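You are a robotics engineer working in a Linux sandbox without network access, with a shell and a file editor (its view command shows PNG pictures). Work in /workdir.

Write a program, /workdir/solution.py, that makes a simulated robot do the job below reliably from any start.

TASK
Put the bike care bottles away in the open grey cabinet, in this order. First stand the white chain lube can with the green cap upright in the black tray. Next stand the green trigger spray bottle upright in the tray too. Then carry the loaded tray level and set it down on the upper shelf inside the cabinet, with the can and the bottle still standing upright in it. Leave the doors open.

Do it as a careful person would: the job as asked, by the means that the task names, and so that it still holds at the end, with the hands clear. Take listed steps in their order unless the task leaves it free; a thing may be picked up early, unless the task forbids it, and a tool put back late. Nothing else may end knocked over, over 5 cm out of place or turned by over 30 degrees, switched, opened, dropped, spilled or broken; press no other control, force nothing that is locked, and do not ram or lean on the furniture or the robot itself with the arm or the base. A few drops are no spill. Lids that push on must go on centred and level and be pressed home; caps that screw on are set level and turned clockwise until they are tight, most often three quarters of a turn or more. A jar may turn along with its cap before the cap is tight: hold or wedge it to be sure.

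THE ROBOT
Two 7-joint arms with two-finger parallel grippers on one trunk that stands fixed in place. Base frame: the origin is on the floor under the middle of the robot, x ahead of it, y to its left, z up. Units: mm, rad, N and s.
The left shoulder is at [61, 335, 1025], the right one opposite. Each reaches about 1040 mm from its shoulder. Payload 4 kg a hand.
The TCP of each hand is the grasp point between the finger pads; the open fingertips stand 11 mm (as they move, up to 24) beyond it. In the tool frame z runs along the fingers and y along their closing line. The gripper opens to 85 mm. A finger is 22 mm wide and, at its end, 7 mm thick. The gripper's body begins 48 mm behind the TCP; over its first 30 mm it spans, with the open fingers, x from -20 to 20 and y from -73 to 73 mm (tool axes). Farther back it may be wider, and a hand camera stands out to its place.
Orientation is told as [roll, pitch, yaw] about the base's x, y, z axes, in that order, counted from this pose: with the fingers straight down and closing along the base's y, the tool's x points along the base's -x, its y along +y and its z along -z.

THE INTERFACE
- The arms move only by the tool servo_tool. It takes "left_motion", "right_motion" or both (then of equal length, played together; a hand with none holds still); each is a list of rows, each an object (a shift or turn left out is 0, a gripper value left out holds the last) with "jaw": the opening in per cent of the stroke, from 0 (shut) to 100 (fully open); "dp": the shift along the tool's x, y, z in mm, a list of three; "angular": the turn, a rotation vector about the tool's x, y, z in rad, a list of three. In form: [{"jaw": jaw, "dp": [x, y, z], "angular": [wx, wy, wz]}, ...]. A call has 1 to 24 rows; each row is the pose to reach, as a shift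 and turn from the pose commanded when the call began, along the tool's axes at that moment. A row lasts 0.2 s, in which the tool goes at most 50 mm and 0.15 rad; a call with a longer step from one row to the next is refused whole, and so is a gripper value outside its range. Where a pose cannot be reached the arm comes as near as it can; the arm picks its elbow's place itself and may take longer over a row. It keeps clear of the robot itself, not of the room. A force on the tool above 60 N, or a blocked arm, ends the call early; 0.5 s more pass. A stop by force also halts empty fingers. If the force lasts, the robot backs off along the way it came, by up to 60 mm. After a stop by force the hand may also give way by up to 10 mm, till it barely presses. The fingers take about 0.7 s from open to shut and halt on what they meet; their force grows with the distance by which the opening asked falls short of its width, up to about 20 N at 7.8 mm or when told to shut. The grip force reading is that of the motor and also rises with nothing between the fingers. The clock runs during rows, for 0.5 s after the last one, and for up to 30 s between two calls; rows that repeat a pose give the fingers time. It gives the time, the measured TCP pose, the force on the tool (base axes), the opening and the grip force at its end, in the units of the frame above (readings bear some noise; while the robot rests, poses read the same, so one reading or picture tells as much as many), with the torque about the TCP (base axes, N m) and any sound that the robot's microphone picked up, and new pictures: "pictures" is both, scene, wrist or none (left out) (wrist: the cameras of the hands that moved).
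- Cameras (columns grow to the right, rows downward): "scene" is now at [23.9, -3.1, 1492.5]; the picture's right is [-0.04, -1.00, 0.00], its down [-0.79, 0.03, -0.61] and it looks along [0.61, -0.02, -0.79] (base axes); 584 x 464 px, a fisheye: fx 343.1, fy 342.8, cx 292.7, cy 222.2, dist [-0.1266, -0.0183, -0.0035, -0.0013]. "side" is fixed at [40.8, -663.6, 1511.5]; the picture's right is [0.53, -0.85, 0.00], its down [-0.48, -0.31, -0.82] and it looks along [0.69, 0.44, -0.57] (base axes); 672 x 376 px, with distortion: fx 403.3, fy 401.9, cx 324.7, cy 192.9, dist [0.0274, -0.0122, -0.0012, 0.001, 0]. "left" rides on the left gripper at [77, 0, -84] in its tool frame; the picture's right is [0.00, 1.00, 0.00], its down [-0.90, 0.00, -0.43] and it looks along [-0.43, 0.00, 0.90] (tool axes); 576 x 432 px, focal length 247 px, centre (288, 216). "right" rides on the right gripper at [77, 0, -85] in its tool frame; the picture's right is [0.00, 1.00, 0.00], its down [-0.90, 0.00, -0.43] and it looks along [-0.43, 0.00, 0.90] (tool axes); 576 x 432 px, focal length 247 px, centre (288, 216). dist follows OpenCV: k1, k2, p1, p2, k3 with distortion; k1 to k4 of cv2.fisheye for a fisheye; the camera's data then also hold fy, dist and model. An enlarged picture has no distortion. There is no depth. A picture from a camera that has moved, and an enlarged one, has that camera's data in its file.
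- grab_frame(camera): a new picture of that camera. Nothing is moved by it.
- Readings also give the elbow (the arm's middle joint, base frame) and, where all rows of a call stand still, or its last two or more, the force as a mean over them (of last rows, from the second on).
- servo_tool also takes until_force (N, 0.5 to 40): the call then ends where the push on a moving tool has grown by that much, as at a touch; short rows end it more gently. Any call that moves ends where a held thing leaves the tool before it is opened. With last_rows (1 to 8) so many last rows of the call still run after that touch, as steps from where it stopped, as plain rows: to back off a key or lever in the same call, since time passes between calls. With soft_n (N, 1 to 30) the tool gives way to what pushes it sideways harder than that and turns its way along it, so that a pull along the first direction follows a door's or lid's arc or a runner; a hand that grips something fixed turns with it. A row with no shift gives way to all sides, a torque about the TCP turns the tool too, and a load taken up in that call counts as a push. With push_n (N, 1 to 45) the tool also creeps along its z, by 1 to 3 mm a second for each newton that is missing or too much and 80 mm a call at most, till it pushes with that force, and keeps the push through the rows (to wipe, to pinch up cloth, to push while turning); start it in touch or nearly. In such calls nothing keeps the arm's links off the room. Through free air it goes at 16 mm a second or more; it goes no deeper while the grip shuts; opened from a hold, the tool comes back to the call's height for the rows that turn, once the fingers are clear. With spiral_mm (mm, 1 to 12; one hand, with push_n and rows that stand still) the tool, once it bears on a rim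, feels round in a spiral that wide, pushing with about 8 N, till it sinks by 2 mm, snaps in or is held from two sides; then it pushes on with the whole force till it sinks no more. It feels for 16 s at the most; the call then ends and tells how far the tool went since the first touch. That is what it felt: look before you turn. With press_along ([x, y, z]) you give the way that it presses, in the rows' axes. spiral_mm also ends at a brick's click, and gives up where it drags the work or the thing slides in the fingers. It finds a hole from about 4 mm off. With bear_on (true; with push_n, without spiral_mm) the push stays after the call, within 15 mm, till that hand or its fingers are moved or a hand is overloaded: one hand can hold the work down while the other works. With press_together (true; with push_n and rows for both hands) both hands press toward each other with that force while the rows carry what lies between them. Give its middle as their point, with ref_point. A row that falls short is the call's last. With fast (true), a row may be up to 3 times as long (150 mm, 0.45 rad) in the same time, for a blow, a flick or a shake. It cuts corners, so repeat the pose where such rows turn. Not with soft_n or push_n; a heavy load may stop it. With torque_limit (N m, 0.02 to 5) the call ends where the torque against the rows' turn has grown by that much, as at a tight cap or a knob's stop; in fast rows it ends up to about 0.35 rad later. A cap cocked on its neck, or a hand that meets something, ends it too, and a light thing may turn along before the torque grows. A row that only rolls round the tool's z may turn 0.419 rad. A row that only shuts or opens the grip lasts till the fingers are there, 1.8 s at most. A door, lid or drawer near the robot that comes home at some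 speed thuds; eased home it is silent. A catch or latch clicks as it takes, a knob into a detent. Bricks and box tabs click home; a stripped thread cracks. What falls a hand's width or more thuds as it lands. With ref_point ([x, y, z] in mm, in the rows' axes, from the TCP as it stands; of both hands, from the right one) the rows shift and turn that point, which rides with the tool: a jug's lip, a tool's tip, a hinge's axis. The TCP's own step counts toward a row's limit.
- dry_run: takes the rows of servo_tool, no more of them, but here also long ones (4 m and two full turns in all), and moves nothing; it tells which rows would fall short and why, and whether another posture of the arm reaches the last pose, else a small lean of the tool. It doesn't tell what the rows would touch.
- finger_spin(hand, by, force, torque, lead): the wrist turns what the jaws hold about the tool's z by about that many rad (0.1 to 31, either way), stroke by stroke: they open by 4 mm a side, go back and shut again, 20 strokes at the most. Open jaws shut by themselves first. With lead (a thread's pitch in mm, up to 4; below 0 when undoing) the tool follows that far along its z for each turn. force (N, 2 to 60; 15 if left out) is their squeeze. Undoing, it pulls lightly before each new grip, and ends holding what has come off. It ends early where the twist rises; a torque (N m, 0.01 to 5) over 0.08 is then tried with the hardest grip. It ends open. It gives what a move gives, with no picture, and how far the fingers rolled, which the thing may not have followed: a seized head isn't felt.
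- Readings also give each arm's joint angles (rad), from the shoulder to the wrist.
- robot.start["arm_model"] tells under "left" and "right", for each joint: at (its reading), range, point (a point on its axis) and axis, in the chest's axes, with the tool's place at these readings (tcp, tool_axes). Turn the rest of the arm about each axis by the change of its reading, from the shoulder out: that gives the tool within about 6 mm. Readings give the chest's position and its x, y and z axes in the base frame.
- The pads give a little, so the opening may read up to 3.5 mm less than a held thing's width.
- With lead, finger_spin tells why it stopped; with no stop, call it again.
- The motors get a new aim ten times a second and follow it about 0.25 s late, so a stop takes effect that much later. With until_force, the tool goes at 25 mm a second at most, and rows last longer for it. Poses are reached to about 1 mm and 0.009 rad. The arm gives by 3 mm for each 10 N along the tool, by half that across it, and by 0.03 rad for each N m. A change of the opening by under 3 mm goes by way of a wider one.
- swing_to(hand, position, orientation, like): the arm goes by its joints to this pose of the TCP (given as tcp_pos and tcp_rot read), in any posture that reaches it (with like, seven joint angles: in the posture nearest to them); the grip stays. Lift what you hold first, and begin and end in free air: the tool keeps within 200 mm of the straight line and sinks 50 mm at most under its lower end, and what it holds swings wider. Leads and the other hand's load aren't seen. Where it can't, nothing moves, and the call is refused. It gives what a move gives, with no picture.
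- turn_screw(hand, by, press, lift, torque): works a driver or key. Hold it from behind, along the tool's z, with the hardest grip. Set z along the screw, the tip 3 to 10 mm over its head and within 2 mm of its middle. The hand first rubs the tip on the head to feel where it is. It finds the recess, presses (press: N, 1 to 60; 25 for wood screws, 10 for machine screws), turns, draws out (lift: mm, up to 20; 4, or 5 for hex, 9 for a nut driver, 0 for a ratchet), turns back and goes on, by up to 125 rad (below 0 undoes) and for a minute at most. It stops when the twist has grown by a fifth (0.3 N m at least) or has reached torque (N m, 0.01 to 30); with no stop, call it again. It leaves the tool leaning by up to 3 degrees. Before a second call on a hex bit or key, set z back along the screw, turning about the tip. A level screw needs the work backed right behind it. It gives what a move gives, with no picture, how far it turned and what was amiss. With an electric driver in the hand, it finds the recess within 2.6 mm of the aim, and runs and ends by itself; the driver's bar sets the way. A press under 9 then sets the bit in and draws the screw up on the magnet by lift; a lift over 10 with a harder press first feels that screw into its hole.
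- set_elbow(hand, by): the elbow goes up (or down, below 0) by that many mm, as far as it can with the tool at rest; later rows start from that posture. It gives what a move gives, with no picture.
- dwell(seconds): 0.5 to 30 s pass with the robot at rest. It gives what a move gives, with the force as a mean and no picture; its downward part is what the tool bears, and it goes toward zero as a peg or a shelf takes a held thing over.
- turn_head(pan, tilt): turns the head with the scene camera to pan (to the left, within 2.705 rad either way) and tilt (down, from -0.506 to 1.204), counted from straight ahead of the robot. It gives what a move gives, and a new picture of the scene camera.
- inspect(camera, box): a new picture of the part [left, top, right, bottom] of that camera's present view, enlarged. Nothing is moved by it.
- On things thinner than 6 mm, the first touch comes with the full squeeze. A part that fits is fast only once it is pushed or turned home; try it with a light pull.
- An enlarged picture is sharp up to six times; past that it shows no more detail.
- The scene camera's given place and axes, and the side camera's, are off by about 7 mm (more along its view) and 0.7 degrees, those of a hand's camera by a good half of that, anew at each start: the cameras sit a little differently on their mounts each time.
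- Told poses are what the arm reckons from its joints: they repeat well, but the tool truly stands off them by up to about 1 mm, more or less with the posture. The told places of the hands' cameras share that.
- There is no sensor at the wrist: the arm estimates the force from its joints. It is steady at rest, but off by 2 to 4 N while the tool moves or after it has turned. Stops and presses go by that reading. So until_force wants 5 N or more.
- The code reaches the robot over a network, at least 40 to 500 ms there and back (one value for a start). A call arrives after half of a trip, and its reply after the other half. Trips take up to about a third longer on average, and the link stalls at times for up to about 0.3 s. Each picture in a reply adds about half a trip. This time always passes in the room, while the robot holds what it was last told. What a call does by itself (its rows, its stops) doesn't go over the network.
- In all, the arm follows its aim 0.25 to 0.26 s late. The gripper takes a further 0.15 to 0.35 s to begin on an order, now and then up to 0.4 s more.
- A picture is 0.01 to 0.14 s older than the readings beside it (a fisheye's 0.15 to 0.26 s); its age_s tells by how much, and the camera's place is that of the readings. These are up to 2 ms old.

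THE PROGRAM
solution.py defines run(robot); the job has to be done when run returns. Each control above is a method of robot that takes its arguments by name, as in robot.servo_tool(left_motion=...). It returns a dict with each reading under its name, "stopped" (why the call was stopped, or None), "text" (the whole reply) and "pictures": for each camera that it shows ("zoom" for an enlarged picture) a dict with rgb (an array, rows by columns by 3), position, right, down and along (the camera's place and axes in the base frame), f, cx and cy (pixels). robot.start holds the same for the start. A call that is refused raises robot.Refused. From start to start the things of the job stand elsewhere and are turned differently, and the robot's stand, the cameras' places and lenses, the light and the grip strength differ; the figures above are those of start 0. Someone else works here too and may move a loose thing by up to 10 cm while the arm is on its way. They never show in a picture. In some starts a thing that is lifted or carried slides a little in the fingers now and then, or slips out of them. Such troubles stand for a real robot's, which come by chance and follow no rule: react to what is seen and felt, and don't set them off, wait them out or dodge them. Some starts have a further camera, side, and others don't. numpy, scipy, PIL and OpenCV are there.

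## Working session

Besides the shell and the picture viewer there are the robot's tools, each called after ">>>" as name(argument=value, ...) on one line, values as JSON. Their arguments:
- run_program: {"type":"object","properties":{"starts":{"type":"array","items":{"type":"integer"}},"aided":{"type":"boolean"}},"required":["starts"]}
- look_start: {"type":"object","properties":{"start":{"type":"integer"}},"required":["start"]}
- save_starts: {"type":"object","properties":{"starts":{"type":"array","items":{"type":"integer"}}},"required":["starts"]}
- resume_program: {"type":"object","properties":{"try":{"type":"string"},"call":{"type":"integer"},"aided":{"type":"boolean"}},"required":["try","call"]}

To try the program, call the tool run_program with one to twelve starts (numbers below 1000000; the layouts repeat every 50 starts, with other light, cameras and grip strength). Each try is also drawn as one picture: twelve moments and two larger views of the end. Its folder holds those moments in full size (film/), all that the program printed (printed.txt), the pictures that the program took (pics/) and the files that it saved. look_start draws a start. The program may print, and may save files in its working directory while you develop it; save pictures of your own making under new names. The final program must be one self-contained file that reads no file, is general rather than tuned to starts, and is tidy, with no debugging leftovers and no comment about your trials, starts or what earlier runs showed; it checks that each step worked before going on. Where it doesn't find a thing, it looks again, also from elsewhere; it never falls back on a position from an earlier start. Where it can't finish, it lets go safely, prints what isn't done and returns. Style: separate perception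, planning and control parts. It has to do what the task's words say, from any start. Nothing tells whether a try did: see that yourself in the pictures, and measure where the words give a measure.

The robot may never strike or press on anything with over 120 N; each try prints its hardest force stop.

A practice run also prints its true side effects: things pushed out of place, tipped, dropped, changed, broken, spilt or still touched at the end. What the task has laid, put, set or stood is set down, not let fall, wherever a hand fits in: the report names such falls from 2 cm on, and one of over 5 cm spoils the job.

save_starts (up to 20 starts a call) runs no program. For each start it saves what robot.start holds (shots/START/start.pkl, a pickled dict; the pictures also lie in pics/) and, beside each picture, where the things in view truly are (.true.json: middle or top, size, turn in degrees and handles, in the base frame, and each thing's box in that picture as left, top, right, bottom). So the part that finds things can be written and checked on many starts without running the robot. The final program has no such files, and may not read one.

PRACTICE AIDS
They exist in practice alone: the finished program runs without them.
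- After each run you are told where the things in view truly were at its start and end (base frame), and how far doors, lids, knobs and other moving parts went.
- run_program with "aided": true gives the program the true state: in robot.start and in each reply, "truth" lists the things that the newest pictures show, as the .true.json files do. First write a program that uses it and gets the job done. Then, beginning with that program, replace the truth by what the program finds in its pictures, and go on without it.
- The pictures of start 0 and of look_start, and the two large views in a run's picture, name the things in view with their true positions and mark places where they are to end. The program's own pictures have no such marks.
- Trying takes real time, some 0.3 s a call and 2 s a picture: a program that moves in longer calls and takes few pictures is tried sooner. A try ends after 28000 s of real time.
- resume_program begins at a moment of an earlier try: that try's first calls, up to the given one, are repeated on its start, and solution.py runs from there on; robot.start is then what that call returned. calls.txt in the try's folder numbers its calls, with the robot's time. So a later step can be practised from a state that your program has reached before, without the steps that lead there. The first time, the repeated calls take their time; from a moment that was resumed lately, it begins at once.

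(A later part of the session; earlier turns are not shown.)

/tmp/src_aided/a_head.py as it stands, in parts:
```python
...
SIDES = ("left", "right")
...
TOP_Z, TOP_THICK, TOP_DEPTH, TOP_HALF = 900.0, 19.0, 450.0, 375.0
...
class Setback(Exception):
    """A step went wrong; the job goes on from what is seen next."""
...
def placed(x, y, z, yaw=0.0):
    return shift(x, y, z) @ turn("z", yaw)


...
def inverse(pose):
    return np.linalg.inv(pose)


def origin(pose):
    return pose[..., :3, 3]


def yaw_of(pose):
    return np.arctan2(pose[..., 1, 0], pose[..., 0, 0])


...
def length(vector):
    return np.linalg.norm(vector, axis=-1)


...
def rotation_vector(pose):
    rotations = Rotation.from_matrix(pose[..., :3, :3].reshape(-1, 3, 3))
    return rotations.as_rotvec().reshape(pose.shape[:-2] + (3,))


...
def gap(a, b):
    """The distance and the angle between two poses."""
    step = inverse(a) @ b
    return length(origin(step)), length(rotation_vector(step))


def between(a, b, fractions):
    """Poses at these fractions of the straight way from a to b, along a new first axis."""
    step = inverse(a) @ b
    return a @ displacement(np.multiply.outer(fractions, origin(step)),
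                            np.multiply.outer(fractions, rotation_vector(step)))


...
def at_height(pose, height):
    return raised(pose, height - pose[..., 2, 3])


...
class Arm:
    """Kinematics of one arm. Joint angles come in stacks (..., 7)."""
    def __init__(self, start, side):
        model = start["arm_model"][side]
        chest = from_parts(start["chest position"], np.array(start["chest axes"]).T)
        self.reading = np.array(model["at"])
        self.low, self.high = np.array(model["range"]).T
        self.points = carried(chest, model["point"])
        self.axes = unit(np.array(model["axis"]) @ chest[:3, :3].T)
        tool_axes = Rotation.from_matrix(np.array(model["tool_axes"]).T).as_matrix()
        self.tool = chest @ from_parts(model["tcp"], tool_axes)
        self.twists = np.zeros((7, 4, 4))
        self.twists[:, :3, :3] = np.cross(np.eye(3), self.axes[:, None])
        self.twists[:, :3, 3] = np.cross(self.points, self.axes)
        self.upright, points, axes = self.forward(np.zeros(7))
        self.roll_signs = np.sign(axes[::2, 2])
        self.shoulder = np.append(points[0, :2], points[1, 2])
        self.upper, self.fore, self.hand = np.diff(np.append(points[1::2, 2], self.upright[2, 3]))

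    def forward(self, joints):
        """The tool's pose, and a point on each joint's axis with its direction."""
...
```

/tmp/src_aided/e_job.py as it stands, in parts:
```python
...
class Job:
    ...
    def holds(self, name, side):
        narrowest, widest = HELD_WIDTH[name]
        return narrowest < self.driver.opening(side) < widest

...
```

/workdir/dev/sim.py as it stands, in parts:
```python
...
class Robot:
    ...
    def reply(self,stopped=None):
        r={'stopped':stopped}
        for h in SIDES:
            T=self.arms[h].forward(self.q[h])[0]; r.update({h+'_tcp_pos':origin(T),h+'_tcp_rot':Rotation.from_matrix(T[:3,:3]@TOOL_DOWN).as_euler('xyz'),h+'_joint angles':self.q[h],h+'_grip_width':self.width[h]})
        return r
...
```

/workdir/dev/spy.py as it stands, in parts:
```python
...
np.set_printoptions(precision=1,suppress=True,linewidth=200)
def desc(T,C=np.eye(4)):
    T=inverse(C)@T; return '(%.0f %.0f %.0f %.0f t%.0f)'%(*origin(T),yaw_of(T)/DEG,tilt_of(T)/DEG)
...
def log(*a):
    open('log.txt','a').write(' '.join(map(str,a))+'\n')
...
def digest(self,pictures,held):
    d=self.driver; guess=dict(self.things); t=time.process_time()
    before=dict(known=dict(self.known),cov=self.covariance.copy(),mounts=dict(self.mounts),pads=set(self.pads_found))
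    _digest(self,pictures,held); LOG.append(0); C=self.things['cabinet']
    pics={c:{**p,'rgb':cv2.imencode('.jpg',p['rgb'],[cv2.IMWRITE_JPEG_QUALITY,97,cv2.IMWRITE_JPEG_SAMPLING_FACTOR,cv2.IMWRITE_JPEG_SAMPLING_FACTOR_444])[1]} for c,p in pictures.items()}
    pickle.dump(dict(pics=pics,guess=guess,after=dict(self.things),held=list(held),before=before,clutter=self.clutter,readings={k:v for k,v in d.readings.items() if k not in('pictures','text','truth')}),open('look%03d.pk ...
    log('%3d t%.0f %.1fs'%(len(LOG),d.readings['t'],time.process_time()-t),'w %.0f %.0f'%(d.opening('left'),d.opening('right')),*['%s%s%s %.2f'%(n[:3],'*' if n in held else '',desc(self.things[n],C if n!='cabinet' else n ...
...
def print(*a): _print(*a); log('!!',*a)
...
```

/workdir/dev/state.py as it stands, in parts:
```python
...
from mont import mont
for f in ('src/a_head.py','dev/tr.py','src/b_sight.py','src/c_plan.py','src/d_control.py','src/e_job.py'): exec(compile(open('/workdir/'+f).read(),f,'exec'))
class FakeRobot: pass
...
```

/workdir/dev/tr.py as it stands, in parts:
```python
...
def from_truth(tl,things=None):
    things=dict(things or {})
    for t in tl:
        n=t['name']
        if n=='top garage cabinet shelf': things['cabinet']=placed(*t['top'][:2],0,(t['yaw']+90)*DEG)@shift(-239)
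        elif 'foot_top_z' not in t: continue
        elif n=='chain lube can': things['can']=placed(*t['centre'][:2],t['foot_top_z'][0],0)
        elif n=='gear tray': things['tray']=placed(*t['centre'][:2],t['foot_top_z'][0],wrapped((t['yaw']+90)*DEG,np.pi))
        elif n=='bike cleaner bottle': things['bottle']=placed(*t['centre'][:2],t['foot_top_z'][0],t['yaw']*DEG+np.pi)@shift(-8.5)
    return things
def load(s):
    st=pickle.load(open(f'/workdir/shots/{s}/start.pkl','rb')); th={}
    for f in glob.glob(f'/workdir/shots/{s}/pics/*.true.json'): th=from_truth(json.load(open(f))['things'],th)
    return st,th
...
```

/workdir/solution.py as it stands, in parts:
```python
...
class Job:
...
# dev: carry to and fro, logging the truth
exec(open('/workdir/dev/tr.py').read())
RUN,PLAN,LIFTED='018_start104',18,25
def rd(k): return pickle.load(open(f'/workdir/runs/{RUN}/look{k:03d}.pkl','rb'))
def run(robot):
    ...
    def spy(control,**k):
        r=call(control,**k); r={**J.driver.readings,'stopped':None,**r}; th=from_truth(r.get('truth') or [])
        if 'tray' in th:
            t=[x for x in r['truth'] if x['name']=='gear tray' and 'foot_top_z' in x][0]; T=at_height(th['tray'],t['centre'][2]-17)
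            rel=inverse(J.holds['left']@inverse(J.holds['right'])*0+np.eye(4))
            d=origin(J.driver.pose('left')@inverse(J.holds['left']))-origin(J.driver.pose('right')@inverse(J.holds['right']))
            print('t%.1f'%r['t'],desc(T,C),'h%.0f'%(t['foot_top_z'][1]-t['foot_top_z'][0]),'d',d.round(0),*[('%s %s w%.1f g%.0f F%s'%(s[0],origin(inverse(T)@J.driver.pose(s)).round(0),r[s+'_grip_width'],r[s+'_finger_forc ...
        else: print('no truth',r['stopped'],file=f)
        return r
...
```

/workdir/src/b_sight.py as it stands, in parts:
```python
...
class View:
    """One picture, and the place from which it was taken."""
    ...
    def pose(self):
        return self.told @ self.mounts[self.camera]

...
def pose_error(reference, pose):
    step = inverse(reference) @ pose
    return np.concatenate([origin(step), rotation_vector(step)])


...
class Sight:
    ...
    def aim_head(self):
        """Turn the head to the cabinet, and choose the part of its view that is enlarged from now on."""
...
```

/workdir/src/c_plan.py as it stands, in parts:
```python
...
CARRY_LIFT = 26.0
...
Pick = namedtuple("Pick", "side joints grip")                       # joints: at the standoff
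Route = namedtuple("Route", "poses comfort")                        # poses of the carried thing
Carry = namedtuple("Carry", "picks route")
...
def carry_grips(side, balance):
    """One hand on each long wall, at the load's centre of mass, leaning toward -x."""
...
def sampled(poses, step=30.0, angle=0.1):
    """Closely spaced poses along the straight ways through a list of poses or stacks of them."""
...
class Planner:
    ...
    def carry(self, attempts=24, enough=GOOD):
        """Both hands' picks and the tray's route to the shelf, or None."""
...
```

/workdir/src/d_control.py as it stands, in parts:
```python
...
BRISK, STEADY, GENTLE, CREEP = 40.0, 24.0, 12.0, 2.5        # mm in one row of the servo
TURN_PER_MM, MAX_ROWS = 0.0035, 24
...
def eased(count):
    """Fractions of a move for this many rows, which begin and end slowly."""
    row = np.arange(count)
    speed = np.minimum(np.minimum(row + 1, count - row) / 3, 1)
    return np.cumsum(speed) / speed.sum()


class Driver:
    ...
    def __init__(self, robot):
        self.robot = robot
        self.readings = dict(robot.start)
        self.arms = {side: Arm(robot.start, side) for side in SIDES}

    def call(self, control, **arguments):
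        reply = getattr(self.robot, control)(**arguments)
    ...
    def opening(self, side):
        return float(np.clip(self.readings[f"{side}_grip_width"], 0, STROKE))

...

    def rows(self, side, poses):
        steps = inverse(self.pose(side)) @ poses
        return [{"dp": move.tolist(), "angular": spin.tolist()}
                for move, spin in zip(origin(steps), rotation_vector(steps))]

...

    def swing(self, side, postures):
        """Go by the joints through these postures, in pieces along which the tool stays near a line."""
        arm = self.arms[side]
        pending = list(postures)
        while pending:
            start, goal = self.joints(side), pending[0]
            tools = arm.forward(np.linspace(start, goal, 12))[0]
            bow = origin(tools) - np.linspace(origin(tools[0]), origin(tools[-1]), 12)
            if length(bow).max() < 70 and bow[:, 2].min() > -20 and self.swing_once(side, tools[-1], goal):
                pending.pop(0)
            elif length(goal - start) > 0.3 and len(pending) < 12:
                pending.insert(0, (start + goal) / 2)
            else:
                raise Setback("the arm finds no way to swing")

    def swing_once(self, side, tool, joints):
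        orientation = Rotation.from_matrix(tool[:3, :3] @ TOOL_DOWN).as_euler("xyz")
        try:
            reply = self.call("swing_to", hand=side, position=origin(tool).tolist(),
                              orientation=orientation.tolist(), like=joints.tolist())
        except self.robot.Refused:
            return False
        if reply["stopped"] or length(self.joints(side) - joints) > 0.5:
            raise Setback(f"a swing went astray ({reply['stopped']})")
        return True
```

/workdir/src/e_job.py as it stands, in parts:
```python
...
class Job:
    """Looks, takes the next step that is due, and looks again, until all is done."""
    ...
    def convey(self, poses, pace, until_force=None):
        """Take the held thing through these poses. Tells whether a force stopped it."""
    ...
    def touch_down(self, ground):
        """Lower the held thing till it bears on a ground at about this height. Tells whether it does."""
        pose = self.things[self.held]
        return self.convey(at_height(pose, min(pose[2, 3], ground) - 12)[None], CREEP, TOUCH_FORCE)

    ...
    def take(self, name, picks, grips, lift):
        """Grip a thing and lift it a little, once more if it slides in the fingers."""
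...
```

```bash
cd /workdir && cat $(ls -d runs/* | tail -1)/log.txt
```

```text
t176.6 (229.4 43.2 923.2 -24.0) h35 d [-0.  0.  0.] l [-8. 83. 30.] w6.3 g19 F[ 2.  4. -5.] r [ -6. -84.  31.] w6.3 g19 F[-2. -2. -4.] None
t181.7 (-107.6 39.3 929.2 -41.0) h47 d [-4.  2. 10.] l [-9. 83. 37.] w9.3 g19 F[-4. -2. -8.] r [ -7. -83.  27.] w5.1 g18 F[ 4.  3. -2.] None
t186.2 (-133.6 39.3 615.2 -45.0) h49 d [-0.  1. -0.] l [-11.  85.  34.] w4.8 g17 F[-1. -0. -3.] r [ -7. -83.  36.] w7.2 g20 F[ 0.  2. -7.] None
t190.7 (149.4 34.2 499.2 -11.0) h54 d [-1.  4. -3.] l [-13.  86.  39.] w4.5 g17 F[ 2.  5. -3.] r [ -8. -84.  43.] w6.3 g20 F[-2. -4. -6.] None
t192.3 (149.4 34.2 499.2 -11.0) h54 d [-1.  4. -3.] l [-13.  86.  40.] w4.5 g17 F[ 2.  5. -3.] r [ -8. -84.  43.] w6.3 g20 F[-2. -4. -6.] None
t196.6 (-130.6 38.3 608.2 -45.0) h54 d [ 3.  1. -3.] l [-13.  85.  41.] w3.9 g17 F[ 5.  5. -4.] r [ -8. -85.  43.] w6.3 g20 F[-4. -5. -6.] None
t201.3 (-109.6 38.3 916.2 -44.0) h61 d [ 1.  4. -1.] l [-13.  86.  41.] w4.5 g17 F[ 2.  5. -3.] r [ -7. -84.  42.] w6.0 g19 F[-3. -6. -4.] None
t205.8 (231.4 41.2 914.2 -24.0) h64 d [-2.  5. -1.] l [-13.  85.  42.] w4.5 g17 F[ 3.  5. -3.] r [ -7. -85.  43.] w6.0 g18 F[-3. -4. -7.] None
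t207.5 (231.4 41.2 914.2 -24.0) h64 d [-2.  5. -1.] l [-13.  85.  42.] w4.5 g17 F[ 2.  5. -2.] r [ -7. -85.  43.] w6.0 g19 F[-4. -4. -7.] None
t212.0 (-104.6 39.3 912.2 -44.0) h67 d [ 4.  1. -3.] l [-13.  85.  42.] w3.9 g17 F[ 5.  9. -4.] r [ -8. -85.  44.] w6.3 g19 F[-6. -7. -5.] None
t216.5 (-132.6 39.3 605.2 -46.0) h74 d [ 7. -1.  2.] l [-10.  85.  47.] w3.9 g17 F[ 8. 11. -5.] r [ -9. -85.  45.] w5.7 g18 F[-10. -11.  -4.] None
t221.0 (144.4 33.2 494.2 -8.0) h59 d [-7.  6. -2.] l [-8. 85. 46.] w4.8 g17 F[ 3. 13.  4.] r [ -5. -86.  50.] w4.5 g17 F[ -5. -11.  -1.] None
t222.7 (144.4 33.2 494.2 -8.0) h59 d [-8.  6. -2.] l [-8. 85. 46.] w4.8 g18 F[ 3. 13.  4.] r [ -5. -86.  50.] w4.5 g17 F[ -5. -12.  -1.] None
t227.2 (-132.6 43.3 597.2 -45.0) h54 d [ 5.  2. -3.] l [-8. 85. 48.] w4.5 g17 F[ 9. 12. -1.] r [ -4. -87.  49.] w4.8 g16 F[ -8. -11.   1.] None
t231.7 (-112.6 43.3 910.2 -43.0) h59 d [ 4.  3. -1.] l [-4. 85. 47.] w5.1 g18 F[ 8. 10. -1.] r [ -3. -87.  49.] w4.5 g17 F[-8. -8.  1.] None
t236.2 (226.4 44.2 911.2 -22.0) h56 d [-1.  5. -1.] l [-3. 86. 45.] w4.8 g17 F[ 6. 11.  0.] r [ -3. -85.  47.] w4.8 g17 F[ -6. -11.  -1.] None
t237.8 (226.4 44.2 911.2 -22.0) h56 d [-1.  5. -1.] l [-3. 86. 45.] w4.8 g17 F[ 6. 11. -0.] r [ -4. -85.  47.] w4.8 g17 F[ -8. -11.  -2.] None
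t242.4 (-109.6 44.3 911.2 -43.0) h55 d [4. 2. 1.] l [-4. 85. 45.] w4.8 g17 F[11. 12.  0.] r [ -3. -86.  44.] w5.1 g17 F[-10. -11.   0.] None
t246.9 (-137.6 42.3 608.2 -45.0) h60 d [ 6. -2.  3.] l [-3. 85. 44.] w3.9 g17 F[15. 19. -0.] r [ -5. -84.  42.] w5.7 g19 F[-17. -16.  -0.] None
t251.4 (142.4 31.2 496.2 -4.0) h65 d [-14.   5.  -7.] l [-4. 87. 39.] w7.2 g20 F[ 5. 23.  3.] r [ -6. -83.  47.] w7.5 g20 F[ -6. -22.  -2.] None
t253.1 (142.4 31.2 496.2 -4.0) h64 d [-14.   5.  -7.] l [-4. 87. 39.] w7.2 g20 F[ 5. 23.  3.] r [ -6. -83.  47.] w7.5 g20 F[ -6. -22.  -2.] None
t257.4 (-132.6 44.3 607.2 -45.0) h54 d [ 5. -2. -3.] l [-6. 84. 38.] w4.8 g17 F[14. 17. -3.] r [ -5. -85.  40.] w6.0 g19 F[-11. -14.   1.] None
t261.6 (-114.6 42.3 920.2 -42.0) h62 d [ 1.  1. -1.] l [-4. 84. 38.] w6.0 g19 F[ 7. 10. -0.] r [ -4. -85.  38.] w5.1 g18 F[-10.  -9.   0.] None
t266.0 (232.4 40.2 920.2 -24.0) h63 d [-6.  5. -8.] l [-14.  84.  32.] w5.1 g18 F[ 4. 11. -1.] r [ -6. -85.  41.] w5.1 g18 F[ -7. -13.   0.] None
t267.7 (232.4 40.2 921.2 -24.0) h62 d [-6.  5. -8.] l [-14.  84.  31.] w5.1 g18 F[ 4. 11. -1.] r [ -6. -85.  40.] w5.1 g17 F[ -6. -13.   0.] None
t272.0 (-103.6 38.3 920.2 -45.0) h66 d [ 0.  2. -2.] l [-14.  84.  36.] w6.3 g19 F[ 4. 13. -4.] r [ -5. -85.  37.] w6.0 g18 F[ -6. -12.   3.] None
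t276.5 (-133.6 36.3 617.2 -48.0) h70 d [ 5. -3.  3.] l [-14.  83.  36.] w6.0 g19 F[ 8. 14. -4.] r [ -9. -85.  34.] w6.3 g19 F[ -9. -14.   2.] None
t281.0 (153.4 37.2 506.2 -8.0) h67 d [-6.  2. -3.] l [-17.  83.  30.] w5.7 g18 F[ 6. 18. -0.] r [-14. -84.  34.] w5.1 g17 F[ -6. -18.  -1.] None
t282.7 (153.4 37.2 507.2 -8.0) h67 d [-6.  2. -3.] l [-17.  83.  29.] w5.7 g18 F[ 5. 18. -0.] r [-14. -84.  33.] w5.1 g18 F[ -6. -18.  -1.] None
t287.2 (-127.6 36.3 619.2 -46.0) h65 d [ 1. -2. -0.] l [-17.  82.  30.] w5.1 g18 F[ 6. 12. -3.] r [-11. -84.  29.] w7.2 g20 F[ -7. -13.   1.] None
t291.6 (-107.6 36.3 930.2 -44.0) h70 d [-2.  1. -0.] l [-18.  83.  28.] w5.7 g18 F[ 1.  4. -1.] r [-11. -83.  29.] w6.9 g20 F[-2. -4. -0.] None
t295.8 (235.4 40.2 931.2 -25.0) h75 d [-2.  2. -2.] l [-17.  84.  27.] w4.8 g17 F[ 2.  6. -0.] r [-11. -83.  29.] w6.3 g20 F[-1. -6. -1.] None
t297.5 (235.4 40.2 930.2 -24.0) h75 d [-2.  2. -2.] l [-16.  84.  28.] w4.8 g18 F[ 1.  6. -0.] r [-12. -83.  30.] w6.3 g20 F[ 0. -6. -1.] None
```

```bash
cd /workdir && cat src/b_sight.py
```

```text
# ======================================================================================
# Perception
# ======================================================================================
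# Each thing is a set of edges. Those on its outline are sought in the pictures of all three
# cameras, and one least-squares fit gives the things' poses and the errors of the cameras' mounts.

CAMERAS = ("scene", *SIDES)
UNKNOWNS = (*CAMERAS, "cabinet", *WEIGHT)
# How the inside of an outline differs from the outside, and a clear step in each of these cues.
# The cabinet's paint is a bluish grey, against which the tray is dark and yellowish.
GREEN, ORANGE, LIGHT, BLUISH, DRAB = range(5)
CONTRAST = (22.0, 30.0, 0.15, 0.05, 0.3)
SURE, LIKELY, FOUND = 0.65, 0.5, 0.38           # shares of an outline that are seen where they should be
COARSE, FINE = (30, 22, 15, 10, 6, 4, 3), (12, 8, 5, 4, 3)      # mm within which edges are sought, in turn
CLUTTER_HEIGHT = 130.0

# Standard deviations of poses, at first and from look to look: shifts along x, y and z, then turns about them.
SCENE_ERROR, SCENE_DRIFT = (5, 5, 10, 0.012, 0.012, 0.012), (0.2, 0.2, 0.2, 2e-4, 2e-4, 2e-4)
WRIST_ERROR, WRIST_DRIFT = (2.5, 2.5, 5, 0.007, 0.007, 0.007), (0.3, 0.3, 0.3, 6e-4, 6e-4, 6e-4)
CABINET_ERROR, CABINET_DRIFT = (40, 40, 0.2, 1e-4, 1e-4, 0.1), (0.1, 0.1, 0, 0, 0, 1e-4)
STANDING_ERROR, STANDING_DRIFT = (30, 30, 0.3, 0.002, 0.002, 0.5), (3, 3, 0, 0, 0, 0.05)
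HELD_ERROR = (2, 2, 10, 0.04, 0.04, 0.15)
ERRORS = np.concatenate([SCENE_ERROR, *[WRIST_ERROR] * 2, CABINET_ERROR, *[STANDING_ERROR] * 3])
DRIFTS = np.concatenate([SCENE_DRIFT, *[WRIST_DRIFT] * 2, CABINET_DRIFT, *[STANDING_DRIFT] * 3])

Edges = namedtuple("Edges", "points first second cues")       # first, second: normals of the faces that meet
Outline = namedtuple("Outline", "points pixels normals scale cues")     # scale: pixels to a mm


def joined(*parts):
    return Edges(*map(np.concatenate, zip(*parts)))


def solid(cue, rings, power=2.0, count=40):
    """The edges of a mesh through superellipses, each given as (z, middle's x, half length, half width)."""
    rings = np.array(rings, float)
    heights = np.union1d(rings[:, 0], np.arange(rings[0, 0], rings[-1, 0], 6.0))
    z, x, a, b = (np.interp(heights, rings[:, 0], column)[:, None] for column in rings.T)
    angle = np.linspace(0, 2 * np.pi, count, endpoint=False)
    radius = (np.abs(np.cos(angle)) ** power + np.abs(np.sin(angle)) ** power) ** (-1 / power)
    corners = np.stack(np.broadcast_arrays(x + a * radius * np.cos(angle), b * radius * np.sin(angle), z), -1)
    following = np.roll(corners, -1, 1)
    faces = unit(np.cross(following[:-1] - corners[1:], following[1:] - corners[:-1]))
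    lid = np.zeros_like(faces[:1]) + [0, 0, 1]
    points, first, second = (np.concatenate(pair).reshape(-1, 3) for pair in (
        ((corners + following) / 2, (corners[:-1] + corners[1:]) / 2),
        (np.concatenate([-lid, faces]), np.roll(faces, 1, 1)),
        (np.concatenate([faces, lid]), faces)))
    return Edges(points, first, second, np.full(len(points), cue))


def border(cue, start, end, outward, count):
    """A straight edge of a thin plate."""
    points = np.linspace(start, end, 2 * count + 1)[1::2]
    face = np.zeros_like(points) + unit(np.cross(np.subtract(end, start), outward))
    lip = 0.05 * unit(np.array(outward, float))
    return Edges(points, lip + face, lip - face, np.full(count, cue))


def cabinet_edges():
    """The rim of the top and the front of the upper shelf."""
    parts = [border(LIGHT, (x, -SHELF_HALF, z - TOP_THICK), (x, SHELF_HALF, z - TOP_THICK), (-1, 0, -1), count)
             for x, z, count in ((0, TOP_Z, 40), (SHELF_FRONT, SHELF_Z, 20))]
    parts += [border(BLUISH, (0, y, TOP_Z), (TOP_DEPTH, y, TOP_Z), (0, y, 0), 24) for y in (-TOP_HALF, TOP_HALF)]
    parts += [border(BLUISH, (TOP_DEPTH, -TOP_HALF, TOP_Z), (TOP_DEPTH, TOP_HALF, TOP_Z), (1, 0, 0), 30)]
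    return joined(*parts)


def pad_edges():
    """The light flanks of the fully open finger pads, in the tool frame."""
    x, near, far, parts = 11.3, -26.3, 8.0, []
    for sign in (1, -1):
        inner, outer = sign * 43.85, sign * 49.2
        parts += [border(LIGHT, (x, inner, near), (x, inner, far), (0, -sign, 0), 12),
                  border(LIGHT, (x, outer, near), (x, outer, -2), (0, sign, 0), 10),
                  border(LIGHT, (x, inner, near), (x, outer, near), (0, 0, -1), 5)]
    return joined(*parts)


def bottle_edges():
    """The green body, less its labels and its joint to the collar, and the orange collar, trigger and nozzle."""
    body = solid(GREEN, [(0, 0, 35, 21), (4, 0, 40.5, 26), (75, 0, 40.7, 26), (87, 0, 38.4, 24.3), (103, 0, 30.4, 20),
                         (118, 0, 22.8, 17.7), (132, 0, 15.6, 14.8), (140, 0, 12.6, 12.6), (160, 0, 12.3, 12.3)], 2.2)
    x, _, z = body.points.T
    bare = (z < 158) & ((z > 66) | (np.abs(x) > 34))
    return joined(Edges(*(a[bare] for a in body)),
                  solid(ORANGE, [(163, 0, 16, 16), (180, 0, 16, 16)], count=20),
                  solid(ORANGE, [(156, 36.5, 3, 5), (164, 43, 4, 6), (180, 41, 5, 6), (195, 38, 6, 6)], 4, 12),
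                  solid(ORANGE, [(206, 51, 7, 7.5), (221, 51, 7, 7.5)], 4, 16))


EDGES = {
    "cabinet": cabinet_edges(), "pads": pad_edges(), "bottle": bottle_edges(),
    "tray": solid(DRAB, [(0, 0, 90.5, 75.5), (TRAY_HEIGHT - 2, 0, *TRAY_HALF), (TRAY_HEIGHT, 0, *TRAY_HALF)], 16, 80),
    "can": solid(GREEN, [(CAP_Z, 0, 32.7, 32.7), (170, 0, 32.2, 32.2), (174, 0, 31, 31), (CAN_HEIGHT, 0, 27, 27)])}
YAWS = {"tray": np.arange(-90, 90, 6) * DEG, "can": np.zeros(1), "bottle": np.arange(-180, 180, 20) * DEG}


def blocked(eye, points, balls, prisms):
    """Whether a ball (x, y, z, radius) or a prism stands between the eye and each point."""
    distance = length(points - eye)
    offsets = balls[:, :3] - eye
    along = (points - eye) / distance[:, None] @ offsets.T
    aside = (offsets ** 2).sum(1) - along ** 2
    hidden = ((aside < balls[:, 3] ** 2) & (along > balls[:, 3]) & (along < distance[:, None] + 10)).any(1)
    for pose, half, _ in prisms:
        start, *ends = carried(inverse(pose), [eye, *points])
        crossings = (np.array([3 - half, half - 3])[:, None] - start) / (np.array(ends) - start + 1e-9)
        entry, leaving = crossings.min(0).max(-1), crossings.max(0).min(-1)
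        hidden |= (entry < leaving) & (entry > 0) & (entry < 1 - 3 / distance)
    return hidden


class View:
    """One picture, and the place from which it was taken."""

    def __init__(self, camera, picture, mounts):
        self.camera, self.mounts = camera, mounts
        axes = Rotation.from_matrix(np.array([picture[key] for key in ("right", "down", "along")]).T)
        self.told = from_parts(picture["position"], axes.as_matrix())
        self.focal = np.array([picture["f"], picture.get("fy", picture["f"])])
        self.centre = np.array([picture["cx"], picture["cy"]])
        self.fisheye = picture["dist"] if picture.get("model") == "fisheye" else None
        self.size = np.array(picture["rgb"].shape[1::-1])
        self.rgb = cv2.GaussianBlur(picture["rgb"].astype(np.float32), (0, 0), 0.7)
        grey = self.rgb.mean(-1)
        red, green, blue = np.moveaxis(self.rgb, -1, 0)
        gain = np.clip(100 / (cv2.GaussianBlur(grey, (0, 0), 12) + 1), 1, 2.2)
        light = np.log(grey + 15)
        tint = np.log(blue + 15) - light
        usual = np.median(tint[light > 3.5])
        bluish = 1.5 * np.clip(tint - usual, -0.1, 0.1)
        cues = (gain * np.maximum(green - np.maximum(red, blue), 0),
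                gain * np.maximum(np.minimum(red - green, green - blue), 0), light, bluish, -5 * bluish - 0.5 * light)
        self.cues = [np.float32(cue / contrast) for cue, contrast in zip(cues, CONTRAST)]

    @property
    def pose(self):
        return self.told @ self.mounts[self.camera]

    def project(self, points):
        local = (points - origin(self.pose)) @ self.pose[:3, :3]
        if self.fisheye is None:
            return local[..., :2] / np.maximum(local[..., 2:], 1.0) * self.focal + self.centre
        angle = np.arctan2(length(local[..., :2]), local[..., 2])
        bent = angle * np.polyval([*self.fisheye[::-1], 1], np.minimum(angle, 1.3) ** 2)
        return unit(local[..., :2]) * bent[..., None] * self.focal + self.centre

    def contains(self, pixels):
        return ((pixels > 4) & (pixels < self.size - 5)).all(-1)

    def sample(self, pixels, cues):
        """The cue of each outline point, at pixels (K, N, 2)."""
        values = np.zeros(pixels.shape[:-1])
        for cue in np.unique(cues):
            values[:, cues == cue] = cv2.remap(self.cues[cue], np.float32(pixels[:, cues == cue]), None,
                                               cv2.INTER_LINEAR, borderMode=cv2.BORDER_REPLICATE)
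        return values

    def outline(self, edges, pose, balls=np.zeros((0, 4)), prisms=()):
        """The points of a thing's outline that are in the picture and not hidden."""
        eye = origin(self.pose)
        toward = carried(inverse(pose), [eye]) - edges.points
        first, second = (edges.first * toward).sum(1), (edges.second * toward).sum(1)
        on = first * second < 0
        normals = unit(np.abs(second[on, None]) * edges.first[on] + np.abs(first[on, None]) * edges.second[on])
        points, normals = carried(pose, edges.points[on]), normals @ pose[:3, :3].T
        pixels = self.project(points)
        tangents = unit(self.project(points + np.cross(normals, unit(points - eye))) - pixels)
        across = tangents[:, ::-1] * [1, -1]
        scale = ((self.project(points + normals) - pixels) * across).sum(1)
        shown = self.contains(pixels) & ((points - eye) @ self.pose[:3, 2] > 20) & ~blocked(eye, points, balls, prisms)
        return Outline(*(a[shown] for a in (points, pixels, across * np.sign(scale)[:, None], np.abs(scale), edges.cues[on])))

    def agreement(self, outline, margin, pixels=None):
        """How well each outline point has its cue on the inside and not on the outside, 1 at best."""
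        pixels = outline.pixels[None] if pixels is None else pixels
        if not len(outline.cues):
            return np.zeros(pixels.shape[:-1])
        offset = outline.normals * np.maximum(margin * outline.scale, 2.0)[:, None]
        step = self.sample(pixels - offset, outline.cues) - self.sample(pixels + offset, outline.cues)
        return np.clip(step, -0.5, 1) * self.contains(pixels)

    def edge_offsets(self, outline, reach):
        """How far outward (px) the likeliest edge lies from each outline point, and how clear it is."""
        marks = np.arange(-12, 13)
        stride = np.maximum(reach * outline.scale, 4.0) / 10
        line = outline.pixels + marks[:, None, None] * stride[:, None] * outline.normals
        profile = np.mean([self.sample(line + side * outline.normals[:, ::-1] * [1, -1], outline.cues)
                           for side in (-1.5, 0, 1.5)], 0)
        step = np.maximum(profile[:-4] - profile[4:], 0)
        best = (np.sqrt(step) * np.exp(-(marks[2:-2, None] / 11) ** 2)).argmax(0)
        near = np.abs(np.arange(len(step))[:, None] - best) <= 3
        peak = (step * near).max(0)
        weights = near * np.maximum(step - 0.6 * peak, 0)
        return marks[2:-2] @ weights / (weights.sum(0) + 1e-9) * stride, np.clip(2 * peak - 0.4, 0, 1)

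    def slopes(self, outline, frame):
        """How far each outline point moves outward (px) with the six small motions of a frame."""
        moved = self.project(outline.points[:, None] + frame[:3, :3].T) - outline.pixels[:, None]
        along = (moved * outline.normals[:, None]).sum(-1)
        return np.hstack([along, np.cross(carried(inverse(frame), outline.points), along)])


def pose_error(reference, pose):
    step = inverse(reference) @ pose
    return np.concatenate([origin(step), rotation_vector(step)])


def level_shifts(frame, reach, step):
    """A square of level shifts along a frame's axes."""
    steps = np.arange(-reach, reach + 1, step)
    return origin(shift(*grid(steps, steps))) @ frame[:3, :3].T


class Sight:
    """Knows where the things are. things holds their poses; one that is set there is the next look's guess."""

    def __init__(self, driver):
        self.driver = driver
        self.things, self.clutter = {}, []
        self.mounts = dict.fromkeys(CAMERAS, np.eye(4))
        self.known, self.covariance = dict(self.mounts), np.diag(ERRORS ** 2)       # from the looks so far
        self.views, self.pads_found, self.box = {}, set(), None

    # ---- taking pictures

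    def find_cabinet(self):
        """Find the cabinet, turning the head elsewhere while it is not seen, and aim the head at it."""
        pictures = {camera: self.driver.robot.start["pictures"][camera] for camera in CAMERAS}
        for pan in (None, 0.0, -0.9, 0.9, -1.8, 1.8):
            if pan is not None:
                pictures["scene"] = self.driver.call("turn_head", pan=pan, tilt=0.85)["pictures"]["scene"]
            self.take_in(pictures)
            self.assume("cabinet", self.search_cabinet(), CABINET_ERROR)
            self.fit(COARSE)
            if self.support("cabinet") > LIKELY:
                return self.aim_head()
        raise Failure("the cabinet cannot be found")

    def aim_head(self):
        """Turn the head to the cabinet, and choose the part of its view that is enlarged from now on."""
        cabinet = self.things["cabinet"]
        x, y, z = origin(cabinet @ shift(150, 0, TOP_Z)) - origin(self.views["scene"].pose)
        reply = self.driver.call("turn_head", pan=float(np.arctan2(y, x)), tilt=float(np.arctan2(-z, np.hypot(x, y))))
        view = View("scene", reply["pictures"]["scene"], self.mounts)
        corners = [(x, y, z) for y in (-TOP_HALF - 25, TOP_HALF + 25) for x, z in (
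            (0, TOP_Z), (60, TOP_Z + BOTTLE_HEIGHT), (TOP_DEPTH, TOP_Z + BOTTLE_HEIGHT), (0, SHELF_Z - 40))]
        pixels = np.clip(view.project(carried(cabinet, corners)), 0, view.size)
        self.box = [int(value) for value in (*pixels.min(0), *pixels.max(0))]

    def look(self, held=()):
        """Update every pose from new pictures; held names the things that are off the ground."""
        pictures = {"scene": self.driver.call("inspect", camera="scene", box=self.box)["pictures"]["zoom"]}
        for side in SIDES:
            pictures[side] = self.driver.call("grab_frame", camera=side)["pictures"][side]
        self.digest(pictures, held)

    def take_in(self, pictures):
        driver = self.driver
        self.views = {camera: View(camera, picture, self.mounts) for camera, picture in pictures.items()}
        self.balls = np.vstack([np.column_stack(driver.arms[side].balls(driver.joints(side), driver.opening(side)))
                                for side in SIDES]) + [0, 0, 0, 2]
        self.open_sides = {side for side in SIDES if side in pictures and driver.opening(side) > STROKE - 1.5}
        for side in self.open_sides - self.pads_found:
            self.search_pads(side)

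    def digest(self, pictures, held):
        self.take_in(pictures)
        for name in WEIGHT:
            if name in held:
                self.assume(name, self.search_slide(name), HELD_ERROR)
            elif self.things.get(name) is not self.known.get(name):
                self.assume(name, self.resting(name, self.things[name]), STANDING_ERROR)
        unsure = np.sqrt(self.covariance.diagonal()[:3].sum()) > 8
        covariance = self.fit(COARSE if unsure else FINE)
        for name in ("tray", "bottle", "can"):
            if name not in held and self.found_elsewhere(name):
                covariance = self.fit(FINE)
        self.covariance = covariance + np.diag(DRIFTS ** 2)
        self.known = {name: pose for name, pose in {**self.mounts, **self.things}.items() if name not in held}

    def find_clutter(self):
        """Note the room taken by coloured things on the upper shelf, and by all that is behind them."""
        cabinet, view, cell = self.things["cabinet"], self.views["scene"], 3.0
        x, y = np.meshgrid(np.arange(SHELF_FRONT + 10, 340, cell), np.arange(-SHELF_HALF, SHELF_HALF, cell))
        points = origin(cabinet @ shift(x, y, SHELF_Z))
        tints = np.log(cv2.remap(view.rgb, np.float32(view.project(points)), None, cv2.INTER_LINEAR) + 10)
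        tints -= tints.mean(-1, keepdims=True)
        hidden = blocked(origin(view.pose), points.reshape(-1, 3), self.balls, furniture_prisms(cabinet)[:1])
        coloured = (length(tints - np.median(tints, (0, 1))) > 0.19) & ~hidden.reshape(x.shape)
        count, labels = cv2.connectedComponents(cv2.morphologyEx(np.uint8(coloured), cv2.MORPH_OPEN, np.ones((3, 3))))
        patches = [labels == label for label in range(1, count)]
        self.clutter = [prism(cabinet, (x[patch].min(), TOP_DEPTH), (y[patch].min(), y[patch].max()),
                              (SHELF_Z, SHELF_Z + CLUTTER_HEIGHT), min(np.ptp(y[patch]) / 2, 45))
                        for patch in patches if patch.sum() > 30]

    # ---- weighing a pose

    def outlines(self, name, pose):
        """A thing's outline in each view, less what the robot, the furniture and other things hide."""
        balls = [self.balls] + [np.column_stack([carried(self.things[other], thing_balls(other)[:, :3]),
                                                 thing_balls(other)[:, 3] + 2])
                                for other in WEIGHT if other != name and other in self.things]
        prisms = furniture_prisms(self.things["cabinet"])
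        if name == "bottle":                    # its own head and neck hide the orange parts from behind
            prisms += [prism(pose, (-42, 45), (-15, 15), (181, 227)), prism(pose, (-11, 11), (-11, 11), (110, 190))]
        return [(view, view.outline(EDGES[name], pose, np.vstack(balls), prisms)) for view in self.views.values()]

    def evidence(self, name, pose, margin):
        return np.concatenate([view.agreement(outline, margin)[0] for view, outline in self.outlines(name, pose)])

    def support(self, name, pose=None, margin=2.0):
        """The share of a thing's outline that is seen; it is low also where little of it is in view."""
        pose = self.things.get(name) if pose is None else pose
        scores = [] if pose is None else self.evidence(name, pose, margin)
        return np.sum(scores) / (len(scores) + 6)

    def sees(self, name):
        return self.support(name) > FOUND

    def misses(self, name):
        """Whether a thing's place is in view, and the thing is not there."""
        return (FOUND - self.evidence(name, self.things[name], 3.0)).sum() > 6

    def likeliest(self, name, poses, margin):
        return max(poses, key=lambda pose: (self.evidence(name, pose, margin) - 0.3).sum())

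    def resting(self, name, pose):
        """The pose in which a thing stands level on what is under it."""
        x, y, z = origin(pose)
        ground = TOP_Z if z > TOP_Z - 100 else SHELF_Z
        if name != "tray" and "tray" in self.things:
            ground += TRAY_FLOOR * (np.abs(origin(inverse(self.things["tray"]) @ pose)[:2]) < FLOOR_HALF).all()
        return placed(x, y, ground, yaw_of(pose))

    # ---- searching

    def best_shift(self, name, poses, shifts, margin, cameras=CAMERAS):
        """Of these poses after each of these shifts, the one at which the outline agrees best."""
        scores = np.zeros((len(poses), len(shifts)))
        for (row, pose), view in itertools.product(zip(scores, poses), self.views.values()):
            if view.camera in cameras:
                outline = view.outline(EDGES[name], pose)
                outline = Outline(*(a[::len(outline.cues) // 60 + 1] for a in outline))
                row += view.agreement(outline, margin, view.project(outline.points + shifts[:, None])).sum(1)
        i, j = np.unravel_index(scores.argmax(), scores.shape)
        return shift(*shifts[j]) @ poses[i]

    def search_cabinet(self):
        """The likeliest pose of a cabinet that faces the robot from within its reach."""
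        poses = turn("z", np.arange(-120, 121, 4) * DEG) @ shift(550)
        return self.best_shift("cabinet", poses, level_shifts(np.eye(4), 320, 16), 16.0, ["scene"])

    def search_top(self, name):
        """The likeliest pose of a thing that stands anywhere on the cabinet's top."""
        cabinet = self.things["cabinet"]
        yaws = yaw_of(self.things.get(name, cabinet)) + YAWS[name]
        found = [self.best_shift(name, placed(*origin(cabinet @ shift(x, y, TOP_Z)), yaws),
                                 level_shifts(cabinet, 72, 8), 6.0)
                 for x, y in zip(*grid([80, 230, 380], [-300, -150, 0, 150, 300]))]
        pose = self.resting(name, self.likeliest(name, found, 5.0))
        return self.best_shift(name, pose @ turn("z", YAWS[name] / 20), level_shifts(cabinet, 10, 2), 3.0)

    def found_elsewhere(self, name):
        """Look for a thing that is not clearly seen at its place. Tells whether it has a new one."""
        guess = self.things.get(name)
        if guess is not None and (guess[2, 3] < TOP_Z - 100 or self.support(name) > SURE):
            found = guess @ turn("z", np.pi if name == "bottle" else 0)
        else:
            found = self.search_top(name)
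        better = self.support(name, found, 3.0) > max(self.support(name, guess, 3.0) + 0.06, LIKELY)
        if better:
            self.assume(name, found, STANDING_ERROR)
        return better

    def search_slide(self, name):
        """The likeliest pose of a held thing that may have slid down in the fingers."""
        pose = self.things[name]
        drops = np.arange(0, np.clip(pose[2, 3] - TOP_Z, 0, None) + 4, 3.0)
        return self.likeliest(name, raised(pose, -drops), 3.0)

    def search_pads(self, side):
        """Move a hand's camera on its mount till it sees the finger pads where they are."""
        view, tool = self.views[side], self.driver.pose(side)
        steps = np.linspace(-1, 1, 21)
        shifts = origin(shift(*grid(10 * steps, 10 * steps, 18 * steps))) @ view.pose[:3, :3].T
        seeming = self.best_shift("pads", [tool], shifts, 1.2, [side])
        if view.agreement(view.outline(EDGES["pads"], seeming), 1.2).mean() > 0.85:
            self.mounts[side] = inverse(view.told) @ tool @ inverse(seeming) @ view.pose
            self.pads_found.add(side)

    # ---- fitting

    def assume(self, name, pose, error):
        """Start afresh on a pose, with these standard deviations."""
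        self.things[name] = self.known[name] = pose
        own = np.repeat(np.array(UNKNOWNS) == name, 6)
        self.covariance[own] = self.covariance[:, own] = 0
        self.covariance[own, own] = np.square(error)

    def fit(self, reaches):
        """Adjust all poses to the edges within each reach in turn; returns their covariance."""
        prior = np.linalg.inv(self.covariance)
        for reach in reaches:
            slopes, offsets, weights, scales = self.measure(reach)
            poses = {**self.mounts, **self.things}
            off = np.concatenate([pose_error(self.known[name], poses[name]) if name in poses else np.zeros(6)
                                  for name in UNKNOWNS])
            change = np.zeros(len(prior))
            for width in (2.0, 0.5, 0.3, 0.2):
                tolerance = np.maximum(reach * scales, 4.0) * width
                weighted = slopes.T * weights / (1 + ((offsets - slopes @ change) / tolerance) ** 2) ** 2
                information = prior + weighted @ slopes
                change = np.linalg.solve(information, weighted @ offsets - prior @ off)
            for name, step in zip(UNKNOWNS, change.reshape(-1, 6)):
                if name in poses:
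                    (self.mounts if name in CAMERAS else self.things)[name] = poses[name] @ displacement(step[:3], step[3:])
        return np.linalg.inv(information)

    def measure(self, reach):
        """For each outline point: its slopes by all poses, its edge's offset, a weight, and its scale."""
        sightings = [(name, *pair) for name, pose in self.things.items() for pair in self.outlines(name, pose)]
        sightings += [("pads", self.views[side], self.views[side].outline(EDGES["pads"], self.driver.pose(side)))
                      for side in self.open_sides & self.pads_found]
        rows = [(np.zeros((0, len(ERRORS))), [], [], [])]
        for name, view, outline in sightings:
            count = len(outline.cues)
            if count:
                slopes = np.zeros((count, len(UNKNOWNS), 6))
                slopes[:, UNKNOWNS.index(view.camera)] = -view.slopes(outline, view.pose)
                if name != "pads":
                    slopes[:, UNKNOWNS.index(name)] = view.slopes(outline, self.things[name])
                    slopes[:, UNKNOWNS.index("can"), 5] = 0             # it is round
                offsets, clear = view.edge_offsets(outline, 2.0 if name == "pads" else reach)
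                variance = 0.6 ** 2 + ((0.2 if name == "pads" else 0.8) * outline.scale) ** 2
                rows.append((slopes.reshape(count, -1), offsets, clear / variance / (1 + count / 25), outline.scale))
        return [np.concatenate(column) for column in zip(*rows)]
```

```bash
cd /workdir && python - <<'E'
s=open('src/d_control.py').read()
s=s.replace('''        self.arms = {side: Arm(robot.start, side) for side in SIDES}
''','''        self.arms = {side: Arm(robot.start, side) for side in SIDES}
        self.aims = {side: self.pose(side) for side in SIDES}       # the commanded poses, from which rows count
''')
a=s.index('    def rows(self'); b=s.index('    def swing(self')
s=s[:a]+'''    def servo(self, aims, until_force):
        """Play rows that command these poses. Returns why they were stopped, if they were."""
        arguments = {"until_force": until_force} if until_force else {}
        for side, poses in aims.items():
            steps = inverse(self.aims[side]) @ poses
            arguments[f"{side}_motion"] = [{"dp": move.tolist(), "angular": spin.tolist()}
                                           for move, spin in zip(origin(steps), rotation_vector(steps))]
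        stopped = self.call("servo_tool", **arguments)["stopped"]
        missed = max(gap(self.pose(side), poses[-1])[0] for side, poses in aims.items())
        if missed > 15 and not stopped:
            stopped = f"it fell {missed:.0f} mm short"
        for side, poses in aims.items():
            self.aims[side] = self.pose(side) if stopped else poses[-1]
        return stopped

    def glide(self, paths, pace, until_force=None):
        """Servo the hands together through their tool poses. Tells whether a touch stopped them."""
        gives = {side: inverse(self.pose(side)) @ self.aims[side] for side in paths}
        poses = np.stack([np.array([self.pose(side), *path]) @ gives[side] for side, path in paths.items()], 1)
        distance, spin = gap(poses[:-1], poses[1:])
        marks = np.append(0, np.cumsum(np.maximum(distance, spin / TURN_PER_MM).max(1) / pace + 1e-6))
        calls = int(np.ceil(marks[-1] / (MAX_ROWS - 2)))
        share = marks[-1] / calls
        for done in range(calls):
            places = np.interp((done + eased(int(np.ceil(share)) + 2)) * share, marks, np.arange(len(marks)))
            pieces = np.minimum(places.astype(int), len(marks) - 2)
            stops = np.stack([between(poses[i], poses[i + 1], place - i) for i, place in zip(pieces, places)], 1)
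            stopped = self.servo(dict(zip(paths, stops)), until_force)
            if stopped and until_force:
                return True
            if stopped:
                raise Setback(f"a move ended early ({stopped})")
        return False

'''+s[b:]
s=s.replace('''        if reply["stopped"] or length''','''        self.aims[side] = self.pose(side) if reply["stopped"] else tool
        if reply["stopped"] or length''')
open('src/d_control.py','w').write(s)
E
cat > dev/resume.py <<'E'
# dev: rebuild the Job in a resumed run
exec(open('/workdir/dev/tr.py').read().replace('def desc(','def desc1('))
def rd(RUN,k): return pickle.load(open(f'/workdir/runs/{RUN}/look{k:03d}.pkl','rb'))
def rebuilt(robot,RUN):
    st=load(int(RUN.split('start')[-1])%50)[0]
    looks=[rd(RUN,k+1) for k in range(len(glob.glob(f'/workdir/runs/{RUN}/look*.pkl')))]
    for k in ('arm_model','chest position','chest axes'): robot.start[k]=st[k]
    if 't' not in robot.start:
        r=robot.dwell(seconds=0.5); robot.start.update({k:v for k,v in r.items() if k not in('chest position','chest axes')})
    k=max(i for i,l in enumerate(looks) if l['readings']['t']<=robot.start['t']+0.01)
    J=Job(robot); S=J.sight; r=looks[k]; b=looks[min(k+1,len(looks)-1)]['before']
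    S.things.update(r['after']); S.clutter=r['clutter']; S.mounts.update(b['mounts']); S.pads_found=b['pads']; S.covariance=b['cov']; S.known={**S.mounts,**S.things}
    S.views={'scene':View('scene',{**r['pics']['scene'],'rgb':cv2.imdecode(r['pics']['scene']['rgb'],1)},S.mounts)}; S.aim_head()
    return J
def watch(J):
    call=J.driver.call; C=J.things['cabinet']
    servo=J.driver.servo
    def sv(aims,u):
        st=servo(aims,u); r=J.driver.readings; th=from_truth(r.get('truth') or [])
        o=[]
        for s in SIDES:
            e=pose_error(J.driver.aims[s],J.driver.pose(s)); o.append('%s e%.1f/%.0f w%.1f F%s'%(s[0],length(e[:3]),1000*length(e[3:]),r[s+'_grip_width'],np.array(r[s+'_contact_force']).round(0)))
        if 'tray' in th:
            t=[x for x in r['truth'] if x['name']=='gear tray' and 'foot_top_z' in x][0]; T=at_height(th['tray'],t['centre'][2]-17)
            o+=[desc(T,C),'h%.0f'%(t['foot_top_z'][1]-t['foot_top_z'][0])]+[origin(inverse(T)@J.driver.pose(s)).round(0) for s in SIDES]
        if len(J.holds)==2: o+=['d',(origin(J.driver.pose('left')@inverse(J.holds['left']))-origin(J.driver.pose('right')@inverse(J.holds['right']))).round(0)]
        log('t%.1f'%r['t'],*o,st or ''); return st
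    J.driver.servo=sv
E
cat > dev/r3.py <<'E'
def run(robot):
    RUN='018_start104'; J=rebuilt(robot,RUN); watch(J)
    pk,ps=pickle.load(open(f'/workdir/dev/carry_{RUN}.pkl','rb')); carry=Carry({s:Pick(*v) for s,v in pk.items()},Route(ps,1))
    for s in SIDES: J.driver.aims[s]=J.driver.arms[s].forward(carry.picks[s].joints)[0]; log(s,pose_error(J.driver.aims[s],J.driver.pose(s))*[1,1,1,1000,1000,1000])
    J.take('tray',list(carry.picks.values()),carry_grips('left',0.),CARRY_LIFT)
    start=J.things['tray']; level=placed(*origin(start),yaw_of(start))
    J.holds={s:inverse(level)@J.driver.pose(s) for s in SIDES}; J.things['tray']=level
    trays=sampled([at_height(level,TOP_Z+CARRY_LIFT),*carry.route.poses[2:-1]])
    try:
        for i in range(3):
            J.convey(trays,STEADY); J.convey(trays[::-1],STEADY)
        J.touch_down(TOP_Z); log(J.driver.readings['text'][-600:])
    except Setback as e: print(e)
E
cat > mkr.sh <<'E'
#!/bin/bash
cd /workdir; ./build.sh solution.py src/a_head.py src/b_sight.py src/c_plan.py src/d_control.py src/e_job.py dev/spy.py dev/resume.py $1
E
chmod +x mkr.sh; ./mkr.sh dev/r3.py
```

```text
(no output)
```

>>> resume_program(try="018_start104", call=124, aided=true)

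```text
start 104: the program ran to its end; ended at 192 s after 11 calls; force stops 0; side effects: gear tray is still touched; cleaner is still touched; picture: runs/024_start104/film.png
truly, at the start (base frame, mm): chain lube can middle [789.0, 120.0, 981.0], turned -48.0 degrees; gear tray top [767.0, -80.0, 903.0], turned -114.0 degrees; bike cleaner bottle middle [812.0, -321.0, 1012.0], turned -157.0 degrees; gear tray middle [767.0, -80.0, 917.0], turned -114.0 degrees; top garage cabinet shelf top [777.0, -120.0, 482.0], turned -90.0 degrees; lid middle [789.0, 120.0, 1053.0], turned -48.0 degrees
truly, at the end (base frame, mm): chain lube can middle [713.0, -112.0, 577.0], turned -32.0 degrees; gear tray top [673.0, -85.0, 497.0], turned -104.0 degrees; bike cleaner bottle middle [642.0, -93.0, 609.0], turned 166.0 degrees; gear tray middle [672.0, -87.0, 511.0], turned -104.0 degrees; top garage cabinet shelf top [777.0, -120.0, 482.0], turned -90.0 degrees; lid middle [711.0, -123.0, 648.0], turned -32.0 degrees; bike cleaner bottle trigger middle [670.0, -109.0, 676.0], turned to -0.0 degrees (shut 0.0, open 20.0); funnel middle [836.0, 56.0, 544.0], turned -96.0 degrees; masking tape middle [826.0, -224.0, 494.0], turned -88.0 degrees; left garage cabinet door middle [369.0, 266.0, 470.0], turned to 105.0 degrees (shut 0.0, open 105.0)
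truly, parts that move: bike cleaner bottle trigger turns from 0 (shut) to 20 (open) degrees: -0 at the start, -0 to -0 on the way, -0 at the end; left garage cabinet door turns from 0 (shut) to 105 (open) degrees: 105 at the start, 105 to 105 on the way, 105 at the end; right garage cabinet door turns from 0 (shut) to 105 (open) degrees: 105 at the start, 105 to 105 on the way, 105 at the end
a move ended early (stopped in row 18 (right hand): the held thing left the tool; the commanded pose is now the measured one)
```

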